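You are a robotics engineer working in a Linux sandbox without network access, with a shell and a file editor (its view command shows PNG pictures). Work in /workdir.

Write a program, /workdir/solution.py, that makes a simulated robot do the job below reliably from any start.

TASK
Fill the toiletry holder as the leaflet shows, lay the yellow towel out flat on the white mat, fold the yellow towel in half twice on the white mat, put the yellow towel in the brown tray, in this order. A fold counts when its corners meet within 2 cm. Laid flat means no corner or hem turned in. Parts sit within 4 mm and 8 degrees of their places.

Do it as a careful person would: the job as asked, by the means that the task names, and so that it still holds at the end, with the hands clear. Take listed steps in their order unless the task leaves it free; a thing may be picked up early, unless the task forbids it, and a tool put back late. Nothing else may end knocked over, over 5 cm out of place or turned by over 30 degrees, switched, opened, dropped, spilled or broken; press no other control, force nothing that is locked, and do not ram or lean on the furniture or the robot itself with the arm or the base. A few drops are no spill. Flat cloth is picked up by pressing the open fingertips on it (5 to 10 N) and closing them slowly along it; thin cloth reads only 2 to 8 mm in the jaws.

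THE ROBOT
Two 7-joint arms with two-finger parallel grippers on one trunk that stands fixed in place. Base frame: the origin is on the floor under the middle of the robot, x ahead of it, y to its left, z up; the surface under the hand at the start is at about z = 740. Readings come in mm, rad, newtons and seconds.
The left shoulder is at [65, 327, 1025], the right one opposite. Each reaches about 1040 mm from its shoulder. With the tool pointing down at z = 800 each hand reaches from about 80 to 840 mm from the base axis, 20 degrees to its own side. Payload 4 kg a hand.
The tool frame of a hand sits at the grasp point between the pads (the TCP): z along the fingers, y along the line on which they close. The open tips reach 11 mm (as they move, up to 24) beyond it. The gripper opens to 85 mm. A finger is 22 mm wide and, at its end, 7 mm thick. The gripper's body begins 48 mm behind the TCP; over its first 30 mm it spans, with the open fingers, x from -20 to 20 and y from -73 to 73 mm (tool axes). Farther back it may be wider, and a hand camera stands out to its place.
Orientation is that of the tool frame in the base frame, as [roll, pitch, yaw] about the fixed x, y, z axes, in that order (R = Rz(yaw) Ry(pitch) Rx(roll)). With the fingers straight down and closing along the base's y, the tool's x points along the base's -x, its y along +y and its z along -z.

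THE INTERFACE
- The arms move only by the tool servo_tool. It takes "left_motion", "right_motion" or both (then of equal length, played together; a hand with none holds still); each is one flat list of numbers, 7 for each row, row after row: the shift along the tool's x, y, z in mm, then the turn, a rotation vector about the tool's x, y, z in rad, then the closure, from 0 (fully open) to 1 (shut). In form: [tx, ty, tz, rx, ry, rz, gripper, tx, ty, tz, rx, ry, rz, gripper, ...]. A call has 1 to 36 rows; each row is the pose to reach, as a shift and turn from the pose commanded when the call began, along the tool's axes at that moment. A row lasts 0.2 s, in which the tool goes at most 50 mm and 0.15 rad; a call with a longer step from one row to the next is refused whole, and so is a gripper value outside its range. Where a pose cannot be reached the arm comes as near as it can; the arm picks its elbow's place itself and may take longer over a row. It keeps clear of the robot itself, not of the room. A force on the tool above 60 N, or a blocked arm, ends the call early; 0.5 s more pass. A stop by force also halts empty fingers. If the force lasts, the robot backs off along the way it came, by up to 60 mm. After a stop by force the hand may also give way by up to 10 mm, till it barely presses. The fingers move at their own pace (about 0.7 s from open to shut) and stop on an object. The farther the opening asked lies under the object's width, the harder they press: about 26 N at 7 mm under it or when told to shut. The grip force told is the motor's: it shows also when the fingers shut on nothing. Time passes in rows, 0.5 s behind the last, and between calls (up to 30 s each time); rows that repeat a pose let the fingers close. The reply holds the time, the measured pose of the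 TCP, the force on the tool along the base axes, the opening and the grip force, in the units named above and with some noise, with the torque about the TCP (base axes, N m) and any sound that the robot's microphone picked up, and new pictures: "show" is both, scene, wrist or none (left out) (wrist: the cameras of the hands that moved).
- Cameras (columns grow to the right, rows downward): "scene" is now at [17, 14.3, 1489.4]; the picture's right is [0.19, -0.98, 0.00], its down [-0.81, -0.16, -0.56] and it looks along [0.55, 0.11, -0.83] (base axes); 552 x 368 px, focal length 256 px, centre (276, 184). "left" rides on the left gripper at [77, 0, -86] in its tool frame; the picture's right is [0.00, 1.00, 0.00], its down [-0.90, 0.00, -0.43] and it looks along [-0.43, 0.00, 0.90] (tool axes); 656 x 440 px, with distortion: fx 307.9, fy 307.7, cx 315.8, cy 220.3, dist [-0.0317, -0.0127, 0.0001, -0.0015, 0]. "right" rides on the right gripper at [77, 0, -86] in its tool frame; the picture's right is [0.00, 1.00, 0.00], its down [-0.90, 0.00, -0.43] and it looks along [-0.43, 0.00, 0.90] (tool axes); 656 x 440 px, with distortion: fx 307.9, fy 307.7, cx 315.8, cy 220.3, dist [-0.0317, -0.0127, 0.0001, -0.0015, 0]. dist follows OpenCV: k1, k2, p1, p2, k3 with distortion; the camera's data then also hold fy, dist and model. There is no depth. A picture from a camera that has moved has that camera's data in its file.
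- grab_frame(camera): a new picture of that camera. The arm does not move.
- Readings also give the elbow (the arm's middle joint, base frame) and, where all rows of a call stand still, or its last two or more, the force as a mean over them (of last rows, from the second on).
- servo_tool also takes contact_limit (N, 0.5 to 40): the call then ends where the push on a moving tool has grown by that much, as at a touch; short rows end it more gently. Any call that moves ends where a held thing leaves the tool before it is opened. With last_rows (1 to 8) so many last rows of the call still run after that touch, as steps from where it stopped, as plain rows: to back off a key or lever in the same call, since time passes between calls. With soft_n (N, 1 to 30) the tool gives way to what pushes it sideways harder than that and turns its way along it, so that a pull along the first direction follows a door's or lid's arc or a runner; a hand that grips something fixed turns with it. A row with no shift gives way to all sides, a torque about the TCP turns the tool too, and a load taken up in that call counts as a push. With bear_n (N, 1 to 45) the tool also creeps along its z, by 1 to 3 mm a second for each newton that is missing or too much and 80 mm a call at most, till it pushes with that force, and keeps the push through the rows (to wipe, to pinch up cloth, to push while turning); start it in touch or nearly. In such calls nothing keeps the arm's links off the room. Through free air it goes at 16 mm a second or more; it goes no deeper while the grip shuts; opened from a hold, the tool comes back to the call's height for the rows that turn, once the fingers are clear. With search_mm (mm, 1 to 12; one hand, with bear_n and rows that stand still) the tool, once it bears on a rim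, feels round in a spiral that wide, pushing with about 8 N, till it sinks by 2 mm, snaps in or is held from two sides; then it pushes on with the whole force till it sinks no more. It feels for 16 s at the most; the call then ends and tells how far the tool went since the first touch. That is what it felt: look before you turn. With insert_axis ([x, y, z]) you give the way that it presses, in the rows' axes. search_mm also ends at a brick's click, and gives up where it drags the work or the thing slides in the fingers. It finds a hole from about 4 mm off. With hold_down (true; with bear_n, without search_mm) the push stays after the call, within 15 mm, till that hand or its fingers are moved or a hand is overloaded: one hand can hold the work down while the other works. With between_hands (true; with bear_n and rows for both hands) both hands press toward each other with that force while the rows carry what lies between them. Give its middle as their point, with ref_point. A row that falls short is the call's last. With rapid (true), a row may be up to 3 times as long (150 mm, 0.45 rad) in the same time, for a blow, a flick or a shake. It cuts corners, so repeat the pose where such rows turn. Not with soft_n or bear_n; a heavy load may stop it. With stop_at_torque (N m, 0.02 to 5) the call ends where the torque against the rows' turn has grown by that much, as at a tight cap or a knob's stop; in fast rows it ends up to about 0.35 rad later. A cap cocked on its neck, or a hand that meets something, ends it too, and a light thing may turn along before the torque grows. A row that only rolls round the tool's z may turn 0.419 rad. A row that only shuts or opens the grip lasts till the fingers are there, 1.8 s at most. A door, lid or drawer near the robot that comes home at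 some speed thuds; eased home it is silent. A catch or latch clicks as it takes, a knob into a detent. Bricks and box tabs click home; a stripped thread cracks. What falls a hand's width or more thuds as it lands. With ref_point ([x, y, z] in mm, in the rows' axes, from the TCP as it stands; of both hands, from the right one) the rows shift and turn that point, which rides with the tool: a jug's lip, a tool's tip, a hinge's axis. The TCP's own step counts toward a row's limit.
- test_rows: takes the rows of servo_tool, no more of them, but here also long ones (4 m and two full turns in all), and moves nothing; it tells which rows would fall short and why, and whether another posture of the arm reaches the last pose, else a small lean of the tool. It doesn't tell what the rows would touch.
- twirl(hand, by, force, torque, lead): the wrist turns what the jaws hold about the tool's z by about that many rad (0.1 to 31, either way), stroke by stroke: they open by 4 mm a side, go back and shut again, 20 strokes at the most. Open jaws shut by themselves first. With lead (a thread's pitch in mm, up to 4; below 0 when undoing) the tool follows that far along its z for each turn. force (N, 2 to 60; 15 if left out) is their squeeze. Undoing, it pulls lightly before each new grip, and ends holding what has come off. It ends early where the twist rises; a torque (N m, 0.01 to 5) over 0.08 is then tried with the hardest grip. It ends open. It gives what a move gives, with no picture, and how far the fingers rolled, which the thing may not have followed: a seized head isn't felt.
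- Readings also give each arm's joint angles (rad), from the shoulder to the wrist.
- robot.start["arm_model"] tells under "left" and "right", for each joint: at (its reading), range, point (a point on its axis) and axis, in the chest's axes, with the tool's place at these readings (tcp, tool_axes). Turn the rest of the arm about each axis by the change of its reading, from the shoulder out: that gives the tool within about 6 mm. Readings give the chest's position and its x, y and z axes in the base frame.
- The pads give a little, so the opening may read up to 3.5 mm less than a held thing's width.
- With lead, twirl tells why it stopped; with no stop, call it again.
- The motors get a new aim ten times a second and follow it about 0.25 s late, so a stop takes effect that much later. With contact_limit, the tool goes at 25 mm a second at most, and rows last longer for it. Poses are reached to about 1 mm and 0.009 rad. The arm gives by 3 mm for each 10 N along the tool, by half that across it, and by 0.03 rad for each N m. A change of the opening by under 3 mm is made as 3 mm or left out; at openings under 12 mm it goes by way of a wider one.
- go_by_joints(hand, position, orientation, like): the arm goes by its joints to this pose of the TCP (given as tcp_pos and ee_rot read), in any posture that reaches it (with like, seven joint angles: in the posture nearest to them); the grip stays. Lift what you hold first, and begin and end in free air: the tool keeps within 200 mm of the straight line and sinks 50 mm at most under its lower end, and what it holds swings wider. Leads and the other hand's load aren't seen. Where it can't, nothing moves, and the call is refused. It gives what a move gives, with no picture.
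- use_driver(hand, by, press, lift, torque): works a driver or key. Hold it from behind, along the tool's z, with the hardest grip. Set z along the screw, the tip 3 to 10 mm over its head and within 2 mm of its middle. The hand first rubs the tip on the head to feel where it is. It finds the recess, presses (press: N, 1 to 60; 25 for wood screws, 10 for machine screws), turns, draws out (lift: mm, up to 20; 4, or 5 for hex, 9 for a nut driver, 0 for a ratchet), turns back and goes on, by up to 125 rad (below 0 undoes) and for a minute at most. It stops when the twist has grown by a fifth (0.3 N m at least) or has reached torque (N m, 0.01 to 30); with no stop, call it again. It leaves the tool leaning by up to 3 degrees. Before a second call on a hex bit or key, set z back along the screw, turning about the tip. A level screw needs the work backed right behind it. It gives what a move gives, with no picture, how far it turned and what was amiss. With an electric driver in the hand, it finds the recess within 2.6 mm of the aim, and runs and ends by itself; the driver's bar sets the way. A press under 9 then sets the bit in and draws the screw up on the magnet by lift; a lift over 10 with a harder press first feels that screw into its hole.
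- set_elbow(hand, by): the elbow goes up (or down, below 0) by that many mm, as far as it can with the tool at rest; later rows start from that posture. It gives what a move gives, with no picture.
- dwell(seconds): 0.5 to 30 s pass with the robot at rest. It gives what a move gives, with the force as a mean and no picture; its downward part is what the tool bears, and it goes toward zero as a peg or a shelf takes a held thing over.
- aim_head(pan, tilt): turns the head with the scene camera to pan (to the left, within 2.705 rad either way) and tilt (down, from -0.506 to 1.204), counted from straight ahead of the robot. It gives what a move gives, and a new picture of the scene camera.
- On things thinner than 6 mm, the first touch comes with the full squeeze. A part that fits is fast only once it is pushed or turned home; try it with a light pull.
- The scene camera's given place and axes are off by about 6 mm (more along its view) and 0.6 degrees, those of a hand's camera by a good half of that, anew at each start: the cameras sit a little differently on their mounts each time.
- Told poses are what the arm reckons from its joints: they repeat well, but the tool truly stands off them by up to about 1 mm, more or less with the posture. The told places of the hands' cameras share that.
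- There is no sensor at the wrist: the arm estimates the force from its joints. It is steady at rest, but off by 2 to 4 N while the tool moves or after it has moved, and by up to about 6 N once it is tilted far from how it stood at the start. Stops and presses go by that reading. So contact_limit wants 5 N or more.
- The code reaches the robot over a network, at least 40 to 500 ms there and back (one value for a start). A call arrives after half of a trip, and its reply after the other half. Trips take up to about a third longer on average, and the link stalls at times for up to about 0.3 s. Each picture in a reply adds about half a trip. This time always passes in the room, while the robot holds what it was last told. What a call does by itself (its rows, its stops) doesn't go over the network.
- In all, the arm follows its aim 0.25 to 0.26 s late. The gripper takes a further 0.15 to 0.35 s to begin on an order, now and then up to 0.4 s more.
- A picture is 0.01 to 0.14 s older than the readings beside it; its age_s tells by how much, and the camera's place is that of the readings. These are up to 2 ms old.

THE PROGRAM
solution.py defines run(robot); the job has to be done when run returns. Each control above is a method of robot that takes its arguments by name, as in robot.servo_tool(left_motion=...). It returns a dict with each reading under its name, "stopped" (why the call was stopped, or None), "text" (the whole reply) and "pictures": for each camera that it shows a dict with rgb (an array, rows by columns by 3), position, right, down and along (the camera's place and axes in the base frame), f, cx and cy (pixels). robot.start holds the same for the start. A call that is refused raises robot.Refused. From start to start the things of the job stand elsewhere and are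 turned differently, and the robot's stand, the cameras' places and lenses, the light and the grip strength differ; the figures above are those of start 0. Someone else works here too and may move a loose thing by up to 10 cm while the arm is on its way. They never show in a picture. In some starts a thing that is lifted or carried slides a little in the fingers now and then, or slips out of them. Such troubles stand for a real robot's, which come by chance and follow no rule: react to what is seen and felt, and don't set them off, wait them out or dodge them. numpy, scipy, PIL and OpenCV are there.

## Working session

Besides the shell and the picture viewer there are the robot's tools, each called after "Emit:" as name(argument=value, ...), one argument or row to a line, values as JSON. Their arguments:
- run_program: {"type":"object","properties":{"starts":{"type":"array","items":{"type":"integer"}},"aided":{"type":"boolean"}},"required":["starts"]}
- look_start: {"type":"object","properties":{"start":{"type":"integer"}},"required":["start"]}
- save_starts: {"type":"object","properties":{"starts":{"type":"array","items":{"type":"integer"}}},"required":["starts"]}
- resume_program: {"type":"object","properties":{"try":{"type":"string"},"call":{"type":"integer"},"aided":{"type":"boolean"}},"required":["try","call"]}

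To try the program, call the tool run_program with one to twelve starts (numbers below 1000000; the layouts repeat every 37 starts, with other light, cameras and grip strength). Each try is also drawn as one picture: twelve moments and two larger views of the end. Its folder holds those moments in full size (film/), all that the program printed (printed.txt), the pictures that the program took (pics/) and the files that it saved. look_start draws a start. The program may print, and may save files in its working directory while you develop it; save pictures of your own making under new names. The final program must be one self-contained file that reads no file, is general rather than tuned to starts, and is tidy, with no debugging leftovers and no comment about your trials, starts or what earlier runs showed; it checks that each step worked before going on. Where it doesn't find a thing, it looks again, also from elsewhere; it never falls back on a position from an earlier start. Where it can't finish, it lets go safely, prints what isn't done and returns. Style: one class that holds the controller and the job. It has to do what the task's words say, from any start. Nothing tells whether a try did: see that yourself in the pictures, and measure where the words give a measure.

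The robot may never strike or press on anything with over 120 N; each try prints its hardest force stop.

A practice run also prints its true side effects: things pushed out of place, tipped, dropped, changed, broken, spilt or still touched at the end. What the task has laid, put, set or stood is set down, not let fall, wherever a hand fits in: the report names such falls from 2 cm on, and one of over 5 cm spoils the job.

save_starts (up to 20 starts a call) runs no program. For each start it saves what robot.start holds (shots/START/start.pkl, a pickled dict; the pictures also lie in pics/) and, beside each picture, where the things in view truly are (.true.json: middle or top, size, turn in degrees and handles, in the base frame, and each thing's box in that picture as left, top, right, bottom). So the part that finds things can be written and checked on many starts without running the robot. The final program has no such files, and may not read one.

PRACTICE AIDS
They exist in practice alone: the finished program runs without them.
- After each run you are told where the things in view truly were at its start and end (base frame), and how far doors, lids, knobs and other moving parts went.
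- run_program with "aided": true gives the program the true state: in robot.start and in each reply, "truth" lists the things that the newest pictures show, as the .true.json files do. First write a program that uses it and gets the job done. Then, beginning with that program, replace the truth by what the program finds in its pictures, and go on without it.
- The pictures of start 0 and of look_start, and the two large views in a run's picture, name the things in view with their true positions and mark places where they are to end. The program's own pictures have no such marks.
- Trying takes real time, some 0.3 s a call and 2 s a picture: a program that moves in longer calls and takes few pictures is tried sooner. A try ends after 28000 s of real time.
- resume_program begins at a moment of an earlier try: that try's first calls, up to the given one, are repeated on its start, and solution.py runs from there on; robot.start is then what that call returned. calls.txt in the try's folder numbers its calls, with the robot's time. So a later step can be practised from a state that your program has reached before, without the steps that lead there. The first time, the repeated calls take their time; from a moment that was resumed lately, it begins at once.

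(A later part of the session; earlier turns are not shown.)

```bash
cd /workdir && cat src/c_vision.py
```

```text
    # ---------------------------------------------------------------- cameras

    def look(self, camera):
        reply = self.robot.grab_frame(camera=camera)
        self.state.update(reply)
        return self.view_of(camera, reply["pictures"][camera])

    def view_of(self, camera, picture):
        """A picture in white light, with its camera's data."""
        dist = picture.get("dist")
        view = {"camera": camera, "origin": np.array(picture["position"], float),
                "axes": np.array([picture[k] for k in ("right", "down", "along")], float).T,
                "focal": np.array([picture["f"], picture.get("fy") or picture["f"]], float),
                "centre": np.array([picture["cx"], picture["cy"]], float),
                "dist": np.zeros(5) if dist is None else np.array(dist, float)}
        rgb = cv2.GaussianBlur(np.asarray(picture["rgb"], np.float32) / 255, (0, 0), 0.6)
        if camera not in self.gain:
            table = self.from_above(view, rgb, (650, 50), 600, TABLE, 8).reshape(-1, 3)
            table = table[table[:, 1] > 0.24]
            redness = table[:, 0] / table[:, 1]
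            self.gain[camera] = TABLE_RGB / np.median(table[redness < np.percentile(redness, 8) + 0.05], axis=0)
        view["rgb"] = (rgb * self.gain[camera]).astype(np.float32)
        view["hsv"] = cv2.cvtColor(view["rgb"], cv2.COLOR_RGB2HSV)
        view["glare"] = rgb[..., 0] > 0.96
        return view

    def lens(self, view, mount=None):
        """The camera's place and axes, corrected for how it sits on its mount."""
        mount = self.mount[view["camera"]] if mount is None else mount
        return view["origin"] + view["axes"] @ mount[:3], view["axes"] @ turn(mount[3:])

    def project(self, view, points, mount=None):
        origin, axes = self.lens(view, mount)
        local = (points - origin) @ axes
        x, y = np.moveaxis(local[..., :2] / np.maximum(local[..., 2:], 1e-3), -1, 0).clip(-1.6, 1.6)
        k1, k2, p1, p2, k3 = view["dist"]
        r = np.minimum(x * x + y * y, 2.0)
        radial = 1 + r * (k1 + r * (k2 + r * k3))
        return view["centre"] + view["focal"] * np.stack(
            [x * radial + 2 * p1 * x * y + p2 * (r + 2 * x * x), y * radial + p1 * (r + 2 * y * y) + 2 * p2 * x * y], -1)

    def onto(self, view, pixel, z):
        """Where the ray through a pixel meets the level z."""
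        origin, axes = self.lens(view)
        flat = ((np.asarray(pixel, float) - view["centre"]) / view["focal"]).reshape(1, 1, 2)
        ray = axes @ np.append(cv2.undistortPoints(flat, np.eye(3), view["dist"]), 1)
        return origin + ray * (z - origin[2]) / min(ray[2], -1e-3)

    @staticmethod
    def sample(image, pixels, outside=0.0):
        return cv2.remap(np.asarray(image, np.float32), pixels.astype(np.float32), None, cv2.INTER_LINEAR,
                         borderMode=cv2.BORDER_CONSTANT, borderValue=(outside,) * 3)

    def from_above(self, view, image, middle, half, z, scale, outside=0.0):
        """The image laid on the level z; columns run along x and rows along y."""
        steps = np.arange(-round(half / scale), round(half / scale) + 1) * scale
        x, y = np.meshgrid(middle[0] + steps, middle[1] + steps)
        return self.sample(image, self.project(view, np.stack([x, y, np.full_like(x, z, float)], -1)), outside)

    @staticmethod
    def mask(view, name, strict=True):
        """Where a view shows the colour of the named thing."""
        hue, tolerance, pale, strong, dark = COLOURS[name]
        h, s, v = np.moveaxis(view["hsv"], -1, 0)
        if not strict:
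            tolerance, pale, strong = 2 * tolerance, 0.7 * pale, 1.2 * strong
        mask = (abs(wrap(h - hue)) <= tolerance) & (s >= pale) & (s <= strong) & (v >= dark)
        if name == "orange":
            mask |= (abs(h - 29) <= 4) & (s > 0.5) & (v >= dark)  # yellower where the light falls on it
        if name in ("holder", "towel"):
            mask |= view["glare"] & (h > hue) & (h < 80) & (s > 0.6 * pale)  # greener where the red is overexposed
        if name == "holder" and strict and mask.any():
            mask &= v > 0.66 * np.percentile(v[mask], 80)  # its recesses are darker
        return mask

    @staticmethod
    def likeness(view, name):
        """An image that drops at the outline of the named thing."""
        rgb = view["rgb"]
        if name == "mat":
            return rgb[..., 0] / 2
        chroma = rgb.max(-1) - rgb.min(-1)
        off = np.radians(abs(wrap(view["hsv"][..., 0] - COLOURS[name][0])))
        if name in ("holder", "towel", "tray"):
            return chroma * np.cos(off)
        return np.maximum(chroma * (np.cos(off) - 1.5 * np.sin(off)), -0.02)

    # ---------------------------------------------------------------- finding rigid things

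    @staticmethod
    def rests(name):
        """For each side that a thing can lie on, the upright one first, the turns that it can have."""
        half, full = range(0, 180, 10), range(0, 360, 12)
        sides = {"soap": [((0, 0, 0), half), ((90, 0, 0), half), ((0, 90, 0), half)],
                 "holder": [((0, 0, 0), range(0, 360, 4))], "tray": [((0, 0, 0), range(-45, 45, 4))],
                 "mat": [((0, 0, 0), range(-12, 13, 3))]}.get(name, [((0, 0, 0), [0]), ((0, 90, 0), full)])
        return [[turn(yaw * UP) @ turn(side) for yaw in yaws] for side, yaws in sides]

    @staticmethod
    def recess(name):
        """The rim of a part's recess, in the holder's frame."""
        if name == "soap":
            rim = np.array([[26, 11, 0], [-26, 11, 0], [-26, -11, 0], [26, -11, 0]])
        else:
            rim = ring(17, 0)
        return rim + [*LEAFLET[name], HOLDER_SIZE[2] / 2]

    def spot(self, view, name, rests, near, within):
        """The place and turn at which the thing's silhouette best covers its colour, or None."""
        mask = self.mask(view, name)
        blobs = cv2.morphologyEx(mask.astype(np.uint8), cv2.MORPH_CLOSE, np.ones((5, 5)))
        _, _, stats, middles = cv2.connectedComponentsWithStats(blobs)
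        hidden = (view["hsv"][..., 2] < 0.22) & (view["hsv"][..., 1] < 0.25)
        for other in LEAFLET:
            hidden |= self.mask(view, other)
        evidence = np.where(hidden & ~mask, 0.3, mask)
        cloud = np.vstack(self.shapes[name])
        size = np.linalg.norm(cloud, axis=1).max()
        origin = self.lens(view)[0]
        best, tried = (0.3, None), 0
        for i in np.argsort(-stats[1:, cv2.CC_STAT_AREA])[:12] + 1:
            guess = self.onto(view, middles[i], TABLE + min(cloud[:, 2].max(), 40))
            area = stats[i, cv2.CC_STAT_AREA] * (np.linalg.norm(guess - origin) / view["focal"][0]) ** 2
            astray = near is not None and np.linalg.norm(guess[:2] - near[:2]) > within
            if astray or not (280 < guess[0] < 1050 and abs(guess[1]) < 850) or area < 0.08 * size ** 2:
                continue
            scale = max(size / 45, 1.5)
            shown = self.from_above(view, evidence, guess, 3 * size, guess[2], scale, 0.3)
            for rest in rests:
                place = np.append(guess[:2], TABLE - (cloud @ rest.T)[:, 2].min())
                stencil = self.stencil(name, place, rest, origin, guess[2], scale, round(2 * size / scale))
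                _, score, _, at = cv2.minMaxLoc(cv2.matchTemplate(shown, stencil, cv2.TM_CCORR))
                if score > best[0]:
                    shift = (np.array(at) - (len(shown) - len(stencil)) / 2) * scale
                    best = (score, {"place": place + [*shift, 0], "turn": rest, "score": score,
                                    "covered": score * np.sum(stencil > 0)})
            tried += 1
            if tried == 4:
                break
        return best[1]

    def stencil(self, name, place, rest, origin, z, scale, half):
        """Weights for a thing's shadow on the level z, cast from the camera: plus inside, minus around."""
        def fill(points, value):
            rays = place + points @ rest.T - origin
            shadow = (origin + rays * (z - origin[2]) / rays[:, 2:])[:, :2]
            corners = np.round(((shadow - place[:2]) / scale + half) * 8).astype(np.int32)
            cv2.fillConvexPoly(inside, cv2.convexHull(corners), value, shift=3)

        inside = np.zeros((2 * half + 1, 2 * half + 1), np.uint8)
        for part in self.shapes[name]:
            fill(part[part[:, 2] > 0] if name == "holder" else part, 1)
        around = cv2.dilate(inside, np.ones((9, 9)))
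        if name == "holder":
            for part in LEAFLET:
                fill(self.recess(part), 0)
        around -= inside
        if name in BOTTLES and rest[2, 2] < 0.7:
            fill(np.vstack([ring(16, -LABEL / 2), ring(16, LABEL / 2)]), 0)
        return (inside / max(inside.sum(), 1) - around / max(around.sum(), 1)).astype(np.float32)

    def outline(self, view, name, place, rest):
        """Points of the thing, in its own frame, that lie on its outline, with the outline's outward normals."""
        def trace(cloud, sign=1):
            pixels = self.project(view, place + cloud @ rest.T)
            hull = cv2.convexHull(pixels.astype(np.float32), returnPoints=False).ravel()
            for a, b in zip(hull, np.roll(hull, -1)):
                side = pixels[b] - pixels[a]
                count = int(min(np.linalg.norm(side), 600) / 3) + 1
                for t in (np.arange(count) + 0.5) / count:
                    points.append(cloud[a] + t * (cloud[b] - cloud[a]))
                    normals.append(-sign * unit(across(side)))
            return pixels[hull].astype(np.float32)

        points, normals = [], []
        hulls = [trace(part) for part in self.shapes[name]]
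        pixels = self.project(view, place + np.array(points) @ rest.T)
        keep = [all(cv2.pointPolygonTest(hull, tuple(p), True) < 0.5 for hull in hulls) for p in pixels]
        if name == "holder":
            for part in LEAFLET:
                if part not in self.filled:
                    trace(self.recess(part), -1)
        points, normals = np.array(points), np.array(normals)
        keep = np.append(keep, np.ones(len(points) - len(keep), bool))
        if name in BOTTLES:  # the glossy foot of a standing bottle mirrors the table
            keep &= points[:, 2] > -30 if rest[2, 2] > 0.7 else abs(points[:, 2]) > LABEL / 2
        keep &= ~self.hidden(view, name, place + points @ rest.T)
        return points[keep], normals[keep]

    def hidden(self, view, name, points):
        """Which points lie outside the picture, behind the fingers, or behind a part other than the named one."""
        pixels, origin = self.project(view, points), self.lens(view)[0]
        _, saturation, value = self.sample(view["hsv"], pixels[None])[0].T
        hidden = (value < 0.2) | ((value < 0.34) & (saturation < 0.15))
        for other, part in self.seen.items():
            if other in LEAFLET and other != name:
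                cloud = part["place"] + np.vstack(self.shapes[other]) @ part["turn"].T
                hull = cv2.convexHull(self.project(view, cloud).astype(np.float32))
                behind = np.linalg.norm(points - origin, axis=1) > np.linalg.norm(part["place"] - origin) - 15
                hidden[behind] |= np.array([cv2.pointPolygonTest(hull, tuple(p), True) > -2 for p in pixels[behind]], bool)
        return hidden

    def edges(self, view, name, pixels, normals, reach):
        """For each pixel: how far along its normal the thing's edge lies, and how clear it is (0 to 1)."""
        steps = np.arange(-reach - 1, reach + 1.1, 0.5)
        rays = pixels[:, None] + steps[:, None] * normals[:, None]
        profile = self.sample(self.likeness(view, name), rays, np.nan)
        drop = np.nan_to_num(profile[:, :-4] - profile[:, 4:])
        rows, k = np.arange(len(drop)), drop[:, 1:-1].argmax(1) + 1
        before, peak, after = drop[rows, k - 1], drop[rows, k], drop[rows, k + 1]
        offset = steps[k + 2] + np.clip(0.25 * (after - before) / np.maximum(2 * peak - before - after, 1e-6), -0.5, 0.5)
        colour = self.mask(view, name, strict=name not in ("holder", "tray"))
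        within = self.sample(colour, (pixels + (offset - 3)[:, None] * normals)[None])[0] > 0.5
        beyond = self.sample(view["hsv"], (pixels + (offset + 3)[:, None] * normals)[None])[0]
        finger = (beyond[:, 2] < 0.27) & (beyond[:, 1] < 0.18)
        clear = within & ~finger & (peak >= np.maximum(before, after)) & (peak > 0.015)
        return offset, clear * np.minimum(peak / 0.06, 1)

    def fit(self, views, name, thing, loose=(20, 20, 0.3, 0.1, 0.1, 10), reaches=(7, 4, 2.5, 2.5), axes=np.eye(3),
            calibrate=False):
        """Lay the thing's outline on the edges in the views.

        loose tells how far it may shift along and turn about the axes. With calibrate, the camera's
        seat on its mount is fitted too.
        """
        camera = views[0]["camera"]
        spread = np.array([*loose, 0.5] + ([3, 3, 5, 0.4, 0.4, 0.4] if calibrate else []), float)

        def unpack(x):
            change = x * spread
            return (thing["place"] + axes @ change[:3], turn(axes @ change[3:6]) @ thing["turn"], change[6],
                    change[7:] if calibrate else None)

        def gaps(x):
            place, rest, swell, mount = unpack(x)
            return np.concatenate([
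                weight * (((self.project(view, place + points @ rest.T, mount) - goal) * normals).sum(1) + swell)
                for view, points, normals, goal, weight in marks])

        def misfit(x):
            gap = gaps(x)
            return np.append(2.5 * x, np.sign(gap) * tolerance * np.sqrt(np.log1p((gap / tolerance) ** 2)))

        x = np.zeros(len(spread))
        x[7:] = self.mount[camera][:len(x) - 7] / spread[7:]
        for reach in reaches:
            place, rest = unpack(x)[:2]
            marks, total, tolerance = [], 0, max(reach / 3, 0.8)
            for view in views:
                points, normals = self.outline(view, name, place, rest)
                if len(points):
                    pixels = self.project(view, place + points @ rest.T)
                    offset, weight = self.edges(view, name, pixels, normals, reach)
                    goal, good = pixels + offset[:, None] * normals, weight > 0
                    marks.append((view, points[good], normals[good], goal[good], weight[good]))
                    total += len(points)
            if total < 8:
                return dict(thing, support=0)
            x = least_squares(misfit, x, max_nfev=15).x
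            if calibrate:
                self.mount[camera] = unpack(x)[3]
        place, rest = unpack(x)[:2]
        return dict(thing, place=place, turn=rest, support=(abs(gaps(x)) < 1).sum() / total)

    def grounded(self, name, thing):
        """The thing with its lowest point on the table."""
        lowest = (np.vstack(self.shapes[name]) @ thing["turn"].T)[:, 2].min()
        return dict(thing, place=np.append(thing["place"][:2], TABLE - lowest))

    def find(self, view, name, near=None, within=170):
        """The thing's place and turn as one view shows them, or None."""
        options = []
        for side, rests in enumerate(self.rests(name)):
            guess = self.spot(view, name, rests, near, within)
            if guess is None:
                continue
            thing = self.fit([view], name, guess)
            if name in LEAFLET and near is not None and thing["support"] < 0.5 and guess["score"] > 0.55:
                propped = self.fit([view], name, guess, (20, 20, 20, 10, 10, 10), (12, 7, 4, 2.5))
                if propped["support"] > thing["support"] + 0.25:
                    thing = propped
            options.append(dict(thing, merit=thing["score"] + thing["support"] - 0.2 * (side > 0)))
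        return max((thing for thing in options if thing["merit"] > 0.75), default=None,
                   key=lambda thing: thing["merit"] + 0.5 * np.log(thing["covered"]))
```

```bash
cd /workdir && cat src/d_holder.py
```

```text
    # ---------------------------------------------------------------- looking around

    def make_room(self, hand):
        """Park the other hand."""
        other = HANDS[hand == "left"]
        side = 1 if other == "left" else -1
        park = np.array([430, 480 * side, 1030, 90 * side, 0, 0, self.opening[other]], float)
        if np.linalg.norm(self.pose(other)[:3] - park[:3]) > 20:
            self.travel(other, park)

    def search(self, names):
        """Look over the table from one place after another until all the named things are seen."""
        for name in names:
            self.seen.pop(name, None)
        for hand, x, y, yaw in (("left", 560, 460, 90), ("left", 520, 600, 60), ("left", 600, 280, 90),
                                ("left", 430, 380, 0), ("left", 700, 450, 20), ("left", 560, 120, 45),
                                ("left", 480, 720, 90), ("right", 560, -150, -60), ("right", 560, -420, -60)):
            self.make_room(hand)
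            self.travel(hand, self.within_reach(hand, np.array([x, y, 1090, yaw, 0, 0, self.opening[hand]], float)))
            view = self.look(hand)
            for name in names:
                known = self.seen.get(name, {"merit": 1.05})["merit"]
                thing = known < 1.5 and self.find(view, name)
                if thing and thing["merit"] > known:
                    self.seen[name] = thing
            if all(name in self.seen for name in names):
                return
        raise Setback("not found: " + ", ".join(name for name in names if name not in self.seen))

    def inspect(self, name, stance):
        """Look at a thing from right above it, following it if it has been moved. Returns the view."""
        for _ in range(5):
            if name not in self.seen:
                self.search([name])
            place = self.seen[name]["place"]
            pose = stance(self.seen[name])
            self.travel("left", self.within_reach("left", self.changed(
                self.over("left", place, 1010, pose[3], pose[4:6]), opening=pose[6])))
            view = self.look("left")
            thing = self.find(view, name, place)
            if thing is None:
                del self.seen[name]
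                continue
            self.seen[name] = thing
            if np.linalg.norm(thing["place"][:2] - place[:2]) < 30:
                return view
        raise Setback(f"lost sight of the {name}")

    def calibrate(self, hand, name):
        """Learn how a hand's camera sits, and just where a thing is, by rolling the hand above it."""
        for _ in range(3):
            if name not in self.seen:
                self.search([name])
            self.make_room(hand)
            place = self.seen.pop(name)["place"]
            views = []
            for roll in (-90, 0, 90):
                yaw = bearing(place - SHOULDER[hand]) + roll
                self.travel(hand, self.within_reach(hand, np.array([*place[:2], 880, yaw, 0, 0, FULL_OPENING])), 880)
                views.append(self.look(hand))
            sights = [sight for sight in (self.find(view, name, place) for view in views) if sight]
            if len(sights) > 1:
                self.seen[name] = thing = sights[-1]
                if np.ptp([sight["place"] for sight in sights], axis=0).max() < 25:
                    for reaches in ((20, 12, 6), (6, 3, 2.5)):
                        thing = self.fit(views, name, self.grounded(name, thing), (20, 20, 0.1, 1, 1, 10), reaches,
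                                         calibrate=True)
                    if thing["support"] > 0.6:
                        self.seen[name] = thing
                        return
                    self.mount[hand] = np.zeros(6)
        raise Setback(f"could not measure the {name}")

    def survey(self):
        for hand in ("right", "left"):
            self.take_posture(hand)
        self.search(["holder", "mat", *LEAFLET])
        self.calibrate("left", "holder")

    # ---------------------------------------------------------------- filling the holder

    def track_holder(self, view):
        """Update the holder's place, and that of the parts in it. Tells whether it stands where it was expected."""
        holder = self.fit([view], "holder", self.seen["holder"], (3, 3, 0.1, 0.05, 0.05, 2), (5, 3, 2.5))
        if holder["support"] > 0.55:
            self.seen["holder"] = holder
            self.seen.update({name: self.seat(name) for name in self.filled})
        return holder["support"] > 0.55

    def view_holder(self):
        """Look at the holder from high above, following it if it has been moved. Returns the view."""
        for _ in range(4):
            place, lengthwise = self.seen["holder"]["place"], self.seen["holder"]["turn"][:, 0]
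            self.travel("left", self.within_reach("left", self.over("left", place, 1080, 90)))
            view = self.look("left")
            if self.track_holder(view):
                return view
            for name in self.filled:
                self.seen.pop(name, None)
            holder = self.find(view, "holder", place, 220)
            if holder is None:
                self.search(["holder"])
                holder = self.seen["holder"]
            else:
                holder = self.fit([view], "holder", holder, (5, 5, 1, 1, 1, 3), (4, 2.5))
            if self.filled and holder["turn"][:, 0] @ lengthwise < 0:
                holder["turn"] = holder["turn"] @ turn(180 * UP)
            self.seen["holder"] = self.grounded("holder", holder)
            self.seen.update({name: self.seat(name) for name in self.filled})
        raise Setback("the holder does not stay in place")

    def seat(self, name, height=-RECESS_DEPTH, roll=0):
        """A part's place and turn when its foot is this high above the rim of its recess."""
        holder = self.seen["holder"]
        middle = HOLDER_SIZE[2] / 2 + height + self.shapes[name][-1][:, 2].max()
        return {"place": holder["place"] + holder["turn"] @ [*LEAFLET[name], middle], "roll": roll,
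                "turn": holder["turn"] @ turn(roll * UP)}

    def is_seated(self, view, name):
        seat = self.seat(name)
        part = self.fit([view], name, seat, (4, 4, 1, 2, 2, 4))
        return part["support"] > 0.35 and np.linalg.norm(part["place"] - seat["place"]) < 5

    @staticmethod
    def stands(thing):
        return thing["turn"][2, 2] > 0.7

    def merit(self, pose, name):
        """How well the left hand can stand at a pose and rise from it; 0 is as good as need be."""
        reach = min(self.slack("left", self.changed(pose, lift * UP)) for lift in (0, 110))
        return min(reach, 0) * 20 + min(reach - 15, 0) * 0.1 + min(self.clearance(pose, [name]) - 6, 0)

    def grips(self, name, thing):
        """Poses that take a part, the handiest first: by its top if it stands, from its top's side if it lies."""
        place, axis = thing["place"], thing["turn"][:, 2]
        opening = 42
        if not self.stands(thing):
            body = self.shapes[name][0] @ thing["turn"].T
            opening = np.ptp(body @ unit(np.cross(axis, UP))) + 24
            floor = max(place[2] - min(np.ptp(body[:, 2]) / 2, 25), TABLE)
            options = [(np.append(place[:2] + 4 * heading(top), floor + 4 + abs(lean) / 5 + abs(aside) / 3),
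                        top + skew + side, -lean * heading(top + skew) + aside * heading(top + skew + 90))
                       for skew in (0, -22, 22) for aside in (0, -12, 12)
                       for lean in (40, 30, 50, 15, 0, -20, -35, -50) for side in (0, 180)
                       for top in bearing(axis) + np.array([0, 180] if name == "soap" else [0])]
        elif name == "soap":
            ends = [heading(bearing(thing["turn"][:, 0]) + end) for end in (0, 180)]
            options = [(place + [*(-10 * end), 8], bearing(end), lean * end)
                       for lean in (12, 20, 4, 28, -12, 36, -20, -28, -36) for end in ends]
        else:
            outward = unit((place - SHOULDER["left"])[:2])
            options = [(place + 25 * UP, yaw, (0, 0)) for yaw in (90, 120, -90)] + [
                (place + 28 * UP, bearing(outward), lean * outward) for lean in (20, 26, 32, 38, 44)]
        return [self.pose_at("left", tips, frame([0, 0, 0, yaw, *lean]), opening) for tips, yaw, lean in options]

    def carried(self, held, goal):
        """The hand's pose that brings a held part to a goal."""
        change = goal["turn"] @ held["turn"].T
        grip = held["grip"]
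        return self.pose_at("left", goal["place"] + change @ (grip[:3] - held["place"]), change @ frame(grip), grip[6])

    def resting_places(self, name, thing):
        """Ways to leave a part on a free spot of the mat: upright, or else lying with its top toward the arm."""
        others = [other["place"][:2] for key, other in self.seen.items() if key not in (name, "mat")]
        spots = [self.seen["mat"]["place"][:2] + [x, y] for x in (0, -60, 50) for y in (0, -80)]
        spot = max(spots, key=lambda spot: min(min(np.linalg.norm(spot - other) for other in others), 260))
        turns = [(turn(roll * UP), 0) for roll in range(0, 360, 20)]
        if name == "soap" and not self.stands(thing):
            turns += [(upright @ turn((180, 0, 0)), 0) for upright, _ in turns]
        if not self.stands(thing):
            home = bearing(SHOULDER["left"][:2] - spot) - bearing(thing["turn"][:, 2])
            turns += [(turn((home + off) * UP) @ thing["turn"], 25 + abs(off) / 10) for off in range(-90, 91, 30)]
        return [{"turn": rest, "cost": cost,
                 "place": self.grounded(name, {"place": spot, "turn": rest})["place"] + MAT_SIZE[2] * UP}
                for rest, cost in turns]

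    def destinations(self, name, thing):
        if not self.stands(thing):
            return self.resting_places(name, thing)
        return [self.seat(name, roll=roll) for roll in range(0, 360, 180 if name == "soap" else 20)]

    def best_goal(self, name, held, goals):
        """The goal to which the hand brings a held part best, and its merit."""
        def merit(goal):
            pose = self.changed(self.carried(held, goal), opening=held["width"] + 8)
            lean = np.linalg.norm(pose[4:6])
            backward = -pose[4:6] @ unit((pose[:3] - SHOULDER["left"])[:2])
            return (self.merit(pose, name) - goal.get("cost", 0) - abs(pose[3] - held["grip"][3]) / 200
                    - max(backward - 25, 0) - 3 * max(lean - 65, 0))

        return max(((goal, merit(goal)) for goal in goals), key=lambda option: option[1])

    def best_grip(self, name, thing):
        best, goals = (None, -np.inf), self.destinations(name, thing)
        for rank, grip in enumerate(self.grips(name, thing)):
            merit = self.merit(grip, name) * 3 - 0.15 * min(rank, 50 + rank / 4)
            if merit > best[1]:
                merit += self.best_goal(name, dict(thing, grip=grip, width=grip[6] - 21), goals)[1]
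                best = max(best, (grip, merit), key=lambda option: option[1])
        if best[1] < -150:
            raise Setback(f"the hand cannot get at the {name}")
        return best[0]

    def take(self, name):
        """Pick a part up and note how it sits in the hand."""
        above = self.inspect(name, lambda thing: self.best_grip(name, thing) if self.stands(thing)
                             else np.array([0, 0, 0, 90, 0, 0, FULL_OPENING]))
        thing = self.seen[name]
        grip = self.best_grip(name, thing)
        self.travel("left", self.changed(grip, 42 * UP), 860 if self.stands(thing) else 925)
        close = self.look("left")
        check = self.fit([close], name, thing, (5, 5, 0.3, 0.1, 0.1, 5))
        if check["support"] < 0.3 or np.linalg.norm(check["place"] - thing["place"]) > 6:
            raise Setback(f"the {name} has moved")
        thing = self.fit([above, close], name, thing, (5, 5, 1, 0.1, 0.1, 5), (3, 2.5))
        grip = min(self.grips(name, thing), key=lambda pose: np.linalg.norm(pose - grip))
        self.move({"left": [self.changed(grip, 22 * UP)]}, step=5, rest=0, contact_limit=8)
        self.follow({"left": [grip]}, step=4, contact_limit=8)
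        if self.pose("left")[2] > grip[2] + 6:
            raise Setback(f"something is in the way of the {name}")
        self.set_opening("left", 13)
        grip = self.pose("left")
        sideways = frame(grip)[:, 1]
        if not self.stands(thing):
            skew = wrap(bearing(sideways) - bearing(thing["turn"][:, 2]) - 90, 180)
        else:
            skew = wrap(bearing(sideways) - bearing(thing["turn"][:, 1]), 180) if name == "soap" else 0
        rest = turn(skew * UP) @ thing["turn"]
        pinched = self.shapes[name][-1 if self.stands(thing) else 0] @ rest.T
        if abs(self.width("left") - np.ptp(pinched[:, :2] @ unit(sideways[:2]))) > 6:
            raise Setback(f"missed the {name}")
        self.held = {"name": name, "grip": grip, "width": self.width("left"), "turn": rest,
                     "place": thing["place"] + sideways * ((grip[:3] - thing["place"]) @ sideways)}
        view = self.look("left")
        points, normals = self.outline(view, name, self.held["place"], self.held["turn"])
        pixels = self.project(view, self.held["place"] + points @ self.held["turn"].T)
        offset, weight = self.edges(view, name, pixels, normals, 6)
        ends = (weight > 0.5) & (abs(normals[:, 1]) > 0.7) & (points[:, 2] > 20)
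        self.held["marks"] = ((pixels + offset[:, None] * normals)[ends], normals[ends])

    def holds_part(self):
        return self.held is not None and self.width("left") > self.held["width"] - 5

    def check_hold(self, view):
        """Make sure that the part still sits in the fingers as it did when they closed."""
        held, now = self.held, self.pose("left")
        if not self.holds_part():
            raise Setback(f"the {held['name']} has slipped out")
        change = frame(now) @ frame(held["grip"]).T
        self.seen[held["name"]] = {"place": now[:3] + change @ (held["place"] - held["grip"][:3]),
                                   "turn": change @ held["turn"]}
        if len(held["marks"][0]) > 4:
            offset, weight = self.edges(view, held["name"], *held["marks"], 16)
            if (weight > 0.5).sum() > 2 and np.median(abs(offset[weight > 0.5])) > 3:
                raise Setback(f"the {held['name']} has slid in the fingers")

    def insert(self):
        """Carry the held part to the holder and set it into its recess."""
        def pose(height):
            return self.carried(self.held, self.seat(name, height, roll))

        def is_in():
            return self.pose("left")[2] < pose(-RECESS_DEPTH / 2)[2]

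        def in_line():
            view = self.look("left")
            self.check_hold(view)
            return self.track_holder(view)

        name = self.held["name"]
        for _ in range(4):
            roll = self.best_goal(name, self.held, self.destinations(name, self.held))[0]["roll"]
            self.travel("left", pose(85))
            if in_line():
                self.move({"left": [pose(22)]}, step=25)
                if in_line():
                    break
            del self.seen[name]
            self.view_holder()
        else:
            raise Setback("the holder does not stay in place")
        self.follow({"left": [pose(5)]}, step=4, rest=2, contact_limit=8)
        self.follow({"left": [pose(-RECESS_DEPTH - 12)]}, step=2.5, rest=0, contact_limit=7)
        down = (frame(self.pose("left")).T @ -self.seen["holder"]["turn"][:, 2]).tolist()
        for feel in ({}, {"search_mm": 6}):
            if self.holds_part() and not is_in():
                self.play({"left": [self.pose("left")] * 12}, bear_n=10, insert_axis=down, **feel)
        if not is_in():
            raise Setback(f"the {name} does not go in")
        if self.pose("left")[2] > pose(3 - RECESS_DEPTH)[2]:
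            self.follow({"left": [self.changed(self.pose("left"), -14 * UP)]}, step=2.5, rest=0, contact_limit=8)
        self.release_part()

    def release_part(self):
        self.set_opening("left", min(self.held["width"] + (8 if self.held["name"] == "soap" else 12), FULL_OPENING))
        self.held = None
        self.move({"left": [self.changed(self.pose("left"), z=885)]}, step=25)

    def set_down(self):
        """Set the held part down on the mat, upright if the grip allows."""
        name, now = self.held["name"], self.pose("left")
        self.move({"left": [self.within_reach("left", self.changed(now, z=max(now[2], 935)))]}, step=25)
        goal = self.best_goal(name, self.held, self.resting_places(name, self.held))[0]
        pose = self.carried(self.held, goal)
        self.travel("left", self.changed(pose, 30 * UP), 935)
        self.follow({"left": [self.changed(pose, -8 * UP)]}, step=2.5, rest=0, contact_limit=6)
        self.release_part()
        self.seen[name] = goal

    def free_left_hand(self):
        """After a setback: set down what is still held, and rise."""
        if self.holds_part():
            try:
                return self.set_down()
            except Setback:
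                if self.holds_part():
                    raise
        self.held = None
        self.set_opening("left", min(max(self.width("left") + 8, 42), FULL_OPENING))
        now = self.pose("left")
        self.move({"left": [self.within_reach("left", self.changed(now, z=max(now[2], 925)))]}, step=25)

    def place_part(self, name):
        for _ in range(10):
            try:
                self.take(name)
                if not self.stands(self.held):
                    self.set_down()
                    continue
                self.insert()
                self.seen[name] = self.seat(name)
                view = self.look("left")
                if not self.track_holder(view):
                    view = self.view_holder()
            except Setback as setback:
                print(f"Trying again: {setback}.")
                self.free_left_hand()
                view = self.view_holder()
            if self.is_seated(view, name):
                self.filled.append(name)
                self.seen[name] = self.seat(name)
                return
        raise Setback(f"the {name} could not be put into the holder")

    def room_on_mat(self):
        """How far to the left of the mat's middle the holder begins."""
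        holder = self.seen["holder"]
        return (holder["place"] + self.shapes["holder"][0] @ holder["turn"].T - self.seen["mat"]["place"])[:, 1].min()

    def nudge_holder(self, distance):
        """Push the holder to the left with the two fingertips, one on each side of its middle."""
        holder = self.seen["holder"]
        touches = []
        for x in (28, -28):
            line = np.array([[x, y, 0] for y in range(-120, 0)])
            inside = (abs(line @ holder["turn"]) <= np.array(HOLDER_SIZE) / 2).all(1)
            touches.append((holder["place"] + line[inside.argmax()])[:2])
        inward = across(unit(touches[0] - touches[1]))
        touch = np.array([*(np.mean(touches, 0) - 11 * inward), TABLE + 8, bearing(-inward), *(15 * inward),
                          min(np.linalg.norm(touches[0] - touches[1]), FULL_OPENING)])
        before, after = (self.changed(touch, [0, y, 0]) for y in (-16, distance))
        self.travel("left", self.changed(before, [*(-20 * inward), 70]))
        if self.track_holder(self.look("left")):
            self.move({"left": [self.changed(before, 20 * UP), before]}, step=10, rest=0, contact_limit=10)
            self.move({"left": [after]}, step=5, contact_limit=25)
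            self.seen["holder"] = dict(holder, place=holder["place"] + [0, distance, 0])
            self.move({"left": [self.changed(after, [*(-15 * inward), 0]), self.changed(after, [*(-30 * inward), 110])]})

    def clear_mat(self):
        """Shift the holder, by no more than a few centimetres, if it stands in the towel's way."""
        room = self.room_on_mat()
        goal = self.seen["holder"]["place"][1] + max(min(195 - room, 43), 125 - room)
        for _ in range(3):
            distance = goal - self.seen["holder"]["place"][1]
            if distance > 12:
                try:
                    self.nudge_holder(distance)
                except Setback as setback:
                    print(f"Trying again: {setback}.")
                    self.free_left_hand()
                self.fill_holder()

    def fill_holder(self):
        """Set the missing parts in, in the leaflet's order, until one look shows them all seated."""
        for _ in range(4):
            for name in LEAFLET:
                if name not in self.filled:
                    self.place_part(name)
            self.make_room("left")
            view = self.view_holder()
            self.filled = [name for name in LEAFLET if self.is_seated(view, name)]
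            if len(self.filled) == len(LEAFLET):
                return
        raise Setback("not all parts are in the holder")
```

```bash
cd /workdir && cat src/e_sight.py src/f_cloth.py
```

```text
    # ---------------------------------------------------------------- seeing the towel

    def silhouette(self, view, near, within=280):
        """The towel's outline on the table, counter-clockwise with a point each mm, or None if it is not in view."""
        h, s, _ = np.moveaxis(view["hsv"], -1, 0)
        yellow = self.likeness(view, "towel") * (abs(wrap(h - COLOURS["towel"][0])) < 2 * COLOURS["towel"][1])
        core = self.mask(view, "towel") & (s > 0.38)
        if "holder" in self.seen:
            holder = self.seen["holder"]
            block = holder["place"] + rounded_box(np.add(HOLDER_SIZE, 8), 1, True) @ holder["turn"].T
            cover = np.zeros(core.shape, np.uint8)
            cv2.fillConvexPoly(cover, cv2.convexHull(self.project(view, block).round().astype(np.int32)), 1)
            yellow, core = yellow * (cover == 0), core & (cover == 0)
        half, level = 480, TABLE + 6
        yellow, core = (self.from_above(view, image, near, half, level, 1) for image in (yellow, core))
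        _, labels = cv2.connectedComponents(cv2.erode(np.uint8(core > 0.5), np.ones((7, 7))))
        weights = np.bincount(labels[half - within:half + within, half - within:half + within].ravel())[1:]
        if not weights.size or weights.max() < 0.06 * within ** 2:
            return None
        core = labels == weights.argmax() + 1
        cloth = (yellow > 0.42 * np.median(yellow[core])) & (cv2.dilate(np.uint8(core), np.ones((31, 31))) > 0)
        contours, _ = cv2.findContours(cv2.morphologyEx(np.uint8(cloth), cv2.MORPH_OPEN, np.ones((3, 3))),
                                       cv2.RETR_EXTERNAL, cv2.CHAIN_APPROX_NONE)
        contour = max(contours, key=cv2.contourArea)
        contour = contour[::1 if cv2.contourArea(contour, True) > 0 else -1, 0] + (np.array(near[:2]) - half)
        closed = gaussian_filter1d(contour, 1.5, axis=0, mode="wrap")[[*range(len(contour)), 0]]
        run = np.append(0, np.linalg.norm(np.diff(closed, axis=0), axis=1).cumsum())
        return np.array([np.interp(np.arange(run[-1]), run, coordinate) for coordinate in closed.T]).T

    @staticmethod
    def area(outline):
        return cv2.contourArea(outline.astype(np.float32))

    @staticmethod
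    def box(outline):
        """The middle, axes and side lengths of the least rectangle round an outline; the first axis is nearest x."""
        angle = wrap(cv2.minAreaRect(outline.astype(np.float32))[2], 90)
        axes = np.array([heading(angle), heading(angle + 90)])
        local = outline @ axes.T
        return (local.min(0) + local.max(0)) / 2 @ axes, axes, np.ptp(local, axis=0)

    def corners(self, outline):
        """The corners of a squarish outline: near right, far right, far left, near left."""
        axes = self.box(outline)[1]
        diagonals = np.array([[-1, -1], [1, -1], [1, 1], [-1, 1]]) @ axes
        return outline[(outline @ diagonals.T).argmax(0)] + 1.5 * diagonals

    @staticmethod
    def tips(outline):
        """The outline's pointed places, each with how far it is from a clean right angle."""
        def bend(arm):
            back, ahead = outline - np.roll(outline, arm, 0), np.roll(outline, -arm, 0) - outline
            return wrap(bearing(ahead.T) - bearing(back.T))

        sharp = bend(14)
        peaks = np.flatnonzero((sharp > 40) & (sharp == maximum_filter1d(sharp, 31, mode="wrap")))
        return peaks, (abs(sharp - 85) + abs(bend(40) - 88))[peaks] / 2

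    def view_towel(self):
        """Look at the towel from high above, following it if it has been moved. Returns its outline."""
        mat = self.seen["mat"]["place"][:2]
        elsewhere = [mat + offset for offset in ((-70, -380), (0, 0), (150, -330), (0, -650), (0, 300))]
        for _ in range(9):
            if self.towel is None and not elsewhere:
                break
            near = elsewhere.pop(0) if self.towel is None else self.towel
            hand = "left" if near[1] > -100 else "right"
            self.make_room(hand)
            self.travel(hand, self.vantage(hand, near, 1200))
            outline = self.silhouette(self.look(hand), near)
            self.towel = None if outline is None else self.box(outline)[0]
            if outline is not None and np.linalg.norm(self.towel - near) < 45:
                return outline
        raise Setback("the towel is not to be seen")

    def lies_as_seen(self, view, outline, point):
        """Whether a close view shows the towel's edge near a point where the outline has it."""
        distance = np.linalg.norm(outline - point[:2], axis=1)
        near = distance < distance.min() + 50
        inward = across((np.roll(outline, -3, 0) - np.roll(outline, 3, 0)).T).T[near] / 6
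        agreed = []
        for depth in (8, -8):
            points = np.c_[outline[near] + depth * inward, np.full(near.sum(), TABLE + 6)]
            yellow = self.sample(self.mask(view, "towel"), self.project(view, points)[None])[0] > 0.5
            agreed += list((yellow == (depth > 0))[~self.hidden(view, "towel", points)])
        return len(agreed) < 20 or np.mean(agreed) > 0.75

    # ---------------------------------------------------------------- handling cloth

    def carry(self, stages, **options):
        """Take the hands in step through stages, each a pose for each hand. Returns why they ended early, or None."""
        stages = [self.arrange(stage) for stage in stages]
        return self.follow({hand: [stage[hand] for stage in stages] for hand in stages[0]}, **options)

    def can_carry(self, stages):
        """Whether the two arms get through the stages."""
        stages = [self.arrange(stage) for stage in stages]
        motions = {hand + "_motion": self.motion(hand, [stage[hand] for stage in stages]) for hand in HANDS}
        try:
            return "fall short" not in self.robot.test_rows(**motions)["text"]
        except self.robot.Refused:
            return False

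    def holding(self):
        """The hands that have cloth between their fingers."""
        return [hand for hand in self.pinched if self.opening[hand] == 0 and self.width(hand) > 1.5]

    def haul(self, stages, one_is_enough=False, **options):
        """Carry cloth through stages."""
        stopped = self.carry(stages, **options)
        if stopped and one_is_enough and len(self.holding()) == 1:
            stopped = self.carry(stages, **options)
        if stopped or len(self.holding()) < (1 if one_is_enough else len(self.pinched)):
            raise Setback(f"the towel has not come along: {stopped or 'the fingers are empty'}")

    def work_jaws(self, openings, still=(0, 0), sink=0, **options):
        """Take the jaws through lists of openings, while the finger on the side still stays in its place.

        The fingertips rise as they open; sink is how far the hands follow them down by full opening.
        Returns why the rows ended early, or None.
        """
        def row(hand, i):
            opening = openings[hand][i]
            # A slight rise and fall keeps the rows from waiting for the fingers.
            rise = 0.3 * (i % 2) - sink * (opening / FULL_OPENING) ** 2
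            return self.changed(self.pose(hand), [*np.multiply(still, (openings[hand][0] - opening) / 2), rise], opening=opening)

        return self.play({hand: [row(hand, i) for i in range(len(openings[hand]))] for hand in openings}, **options)

    def pinch(self, grips, outline, still=(0, 0), ridge=4):
        """Press the open fingertips on the cloth and close them slowly along it."""
        self.pinched = grips = self.arrange(grips, pinching=True)
        if self.carry([{hand: self.changed(grip, z=z) for hand, grip in grips.items()} for z in (900, 815)]):
            raise Setback("the hands cannot get at the towel")
        for hand, grip in grips.items():
            if not self.lies_as_seen(self.look(hand), outline, grip):
                raise Setback("the towel has moved")
        self.move({hand: [self.changed(grip, 24 * UP)] for hand, grip in grips.items()}, step=20, rest=0)
        self.follow({hand: [grip] for hand, grip in grips.items()}, step=5, contact_limit=7)
        for _ in range(3):
            starts = {hand: min(self.width(hand), grip[6]) for hand, grip in grips.items()}
            count = int(max(max(starts.values()) - ridge - 9, 0) / 3.6) + 1
            if not self.work_jaws({hand: [start] * 3 + [*np.linspace(start, min(start, ridge + 9), count)] + [ridge] * 3
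                                   for hand, start in starts.items()}, still, bear_n=8):
                break
        self.play({hand: [self.changed(self.pose(hand), opening=0)] * 3 for hand in grips})
        for _ in range(2):  # jaws that have stalled on the ridge of cloth grip firmly from a fresh start
            weak = [hand for hand in self.holding() if self.state[hand + "_grip_force"] < 12]
            if weak:
                self.work_jaws({hand: [12] * 3 + [0] * 4 for hand in weak})
        if len(self.holding()) < len(grips):
            raise Setback("missed the towel")

    def let_go(self):
        """Lay what the hands hold of the towel back where they took it, open them and rise."""
        holding = self.holding()
        if holding:
            self.carry([{hand: self.changed(self.pinched[hand], 40 * UP, opening=0) for hand in holding}], step=20)
        if holding:
            self.carry([{hand: self.changed(self.pose(hand), z=TABLE + 10) for hand in holding}], step=5, contact_limit=8)
        self.work_jaws({hand: [np.clip(self.width(hand) + 30, self.opening[hand], FULL_OPENING)] * 4 for hand in HANDS})
        self.carry([{hand: self.changed(self.pose(hand), z=max(self.pose(hand)[2], 900)) for hand in HANDS}])

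    # ---------------------------------------------------------------- spreading the towel

    def towel_place(self):
        """Where the middle of the flat towel is to lie."""
        mat = self.seen["mat"]["place"]
        return mat[:2] + [np.interp(mat[0], (530, 630), (-1, -11)), np.clip(self.room_on_mat() - TOWEL / 2 - 30, -30, -12)]

    def hems(self, outline):
        """Ways to lift the towel, the likeliest to unfold it first.

        Each is two pinches on the ends of what looks like a hem, and the way along x in which the
        cloth is to trail when it is laid down.
        """
        def pinch_at(corner, way):
            side = np.roll(outline, -corner, 0)[way * np.arange(8, 69, 10)]
            inward = unit(side[4] - side[0])
            kink = np.ptp(wrap(bearing(np.diff(side, axis=0).T) - bearing(inward)))
            point = side[2] + np.interp(spread, (0, 0.2), (6, 11)) * way * across(inward)
            used = sum(np.linalg.norm(outline[corner] - place) < 60 for place in self.tried[-4:])
            on_tray = self.lies_on(point, "tray", np.add(TRAY_SIZE, 30))
            return np.append(point, bearing(inward)), kink / 3 + 15 * used + 40 * on_tray

        tips = dict(zip(*self.tips(outline)))
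        for direction in np.array([heading(angle) for angle in range(0, 360, 45)]):
            if all(np.linalg.norm(outline[(outline @ direction).argmax()] - outline[tip]) > 50 for tip in tips):
                tips[(outline @ direction).argmax()] = 50
        spread = max(self.area(outline) / TOWEL ** 2 - 0.45, 0)
        options = []
        for first, second in permutations(tips, 2):
            (left, left_flaw), (right, right_flaw) = pinch_at(first, -1), pinch_at(second, 1)
            length = np.linalg.norm(outline[second] - outline[first])
            inward = across(unit(outline[second] - outline[first]))
            if np.linalg.norm(left[:2] - right[:2]) > 65 and length < TOWEL + 20:
                bulge = ((outline[first] - outline) @ inward).max()
                whole = abs(length - TOWEL + 5) < 13 and max(tips[first], tips[second]) < 12 and bulge < 10
                cost = (tips[first] + tips[second] + left_flaw + right_flaw + spread * max(TOWEL - 10 - length, 0)
                        + bulge / 3 + abs(wrap(np.array([left[2], right[2]]) - bearing(inward))).sum() / 8 - 25 * whole)
                options += [(cost + abs(bearing(trail * inward)) / 15, dict(zip(HANDS[::trail], (left, right))), trail)
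                            for trail in (1, -1) if abs(bearing(trail * inward)) < 125]
        return [option[1:] for option in sorted(options, key=lambda option: option[0])]

    def spread(self, outline):
        """Lift the towel by two corners, draw the hem taut, and lay the towel down on the mat."""
        def abreast(middle, z, apart, swing=0.0, lean=0.0, opening=0.0):
            return {hand: np.array([*(middle + side * apart / 2 * heading(90 + swing * wrap(bearing(hem) - 90))), z,
                                    yaws[hand] + swing * (grips[hand][3] - yaws[hand]), lean, 0, opening])
                    for hand, side in zip(HANDS, (1, -1))}

        def at(s, z, apart, opening=0.0):
            """The hands at a distance from where the held hem is to lie."""
            lean = np.interp(z, (775, 995), (0, 28)) * (trail > 0)
            return abreast(self.towel_place() + [trail * (s - TOWEL / 2 - 7), 0], z, apart, 0, lean, opening)

        for pinches, trail in self.hems(outline)[:8]:
            grips, yaws = {}, {}
            for hand, side in zip(HANDS, (1, -1)):
                point, swing = pinches[hand][:2], wrap(pinches[hand][2] - bearing([trail, 0]))
                roll = 90 * side + swing - bearing(point - SHOULDER[hand][:2])
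                yaws[hand] = 90 * side * (1 if abs(roll) < 140 else -1)
                grips[hand] = np.array([*point, TABLE + 4, yaws[hand] + swing, 0, 0, 40])
            hem, start = grips["left"][:2] - grips["right"][:2], (grips["left"][:2] + grips["right"][:2]) / 2
            apart = min(np.linalg.norm(hem) - 4, TOWEL - 30)
            goal = self.towel_place() + [68 * trail, 0]
            lift = [{hand: self.changed(grip, z=800, opening=0) for hand, grip in grips.items()},
                    *(abreast(start + share * (goal - start), z, apart, swing)
                      for share, z, swing in ((0, 870, 0.9), (0.15, 940, 0.55), (0.5, 1020, 0.1))), at(220, 1040, apart)]
            if self.can_carry([{hand: self.changed(grip, z=900) for hand, grip in grips.items()}, grips, *lift]):
                break
        else:
            raise Setback("the arms cannot get at a hem of the towel")
        self.tried += [grip[:2] for grip in grips.values()]
        self.pinch(grips, outline)
        self.haul(lift[:1], step=20)
        self.haul(lift[1:], True, step=36)
        if apart < TOWEL - 45 and len(self.holding()) == 2:
            self.carry([at(220, 1040, TOWEL - 16)], step=4, contact_limit=6)
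            apart = np.linalg.norm(self.pose("left")[:2] - self.pose("right")[:2]) - 6
        self.haul([at(s, z, apart) for s, z in ((310, 1025), (305, 995), (270, 970), (175, 890), (95, 810), (54, 775))],
                  True, step=30, rest=0)
        self.haul([at(s, z, apart) for s, z in ((57, 760), (63, 747))], True, step=10, rest=0)
        # As they open, the outer fingers smooth the hem out.
        self.carry([*(at(63 - 5 * i, 745, apart, 10 * i) for i in range(1, 6)), *(at(33, z, apart, 50) for z in (745, 775))],
                   rest=0)
        self.carry([{hand: self.changed(self.pose(hand), z=900) for hand in HANDS}])
        self.tried = [pose[:2] for pose in at(15, 0, apart).values()]
        self.towel = self.towel_place()
```

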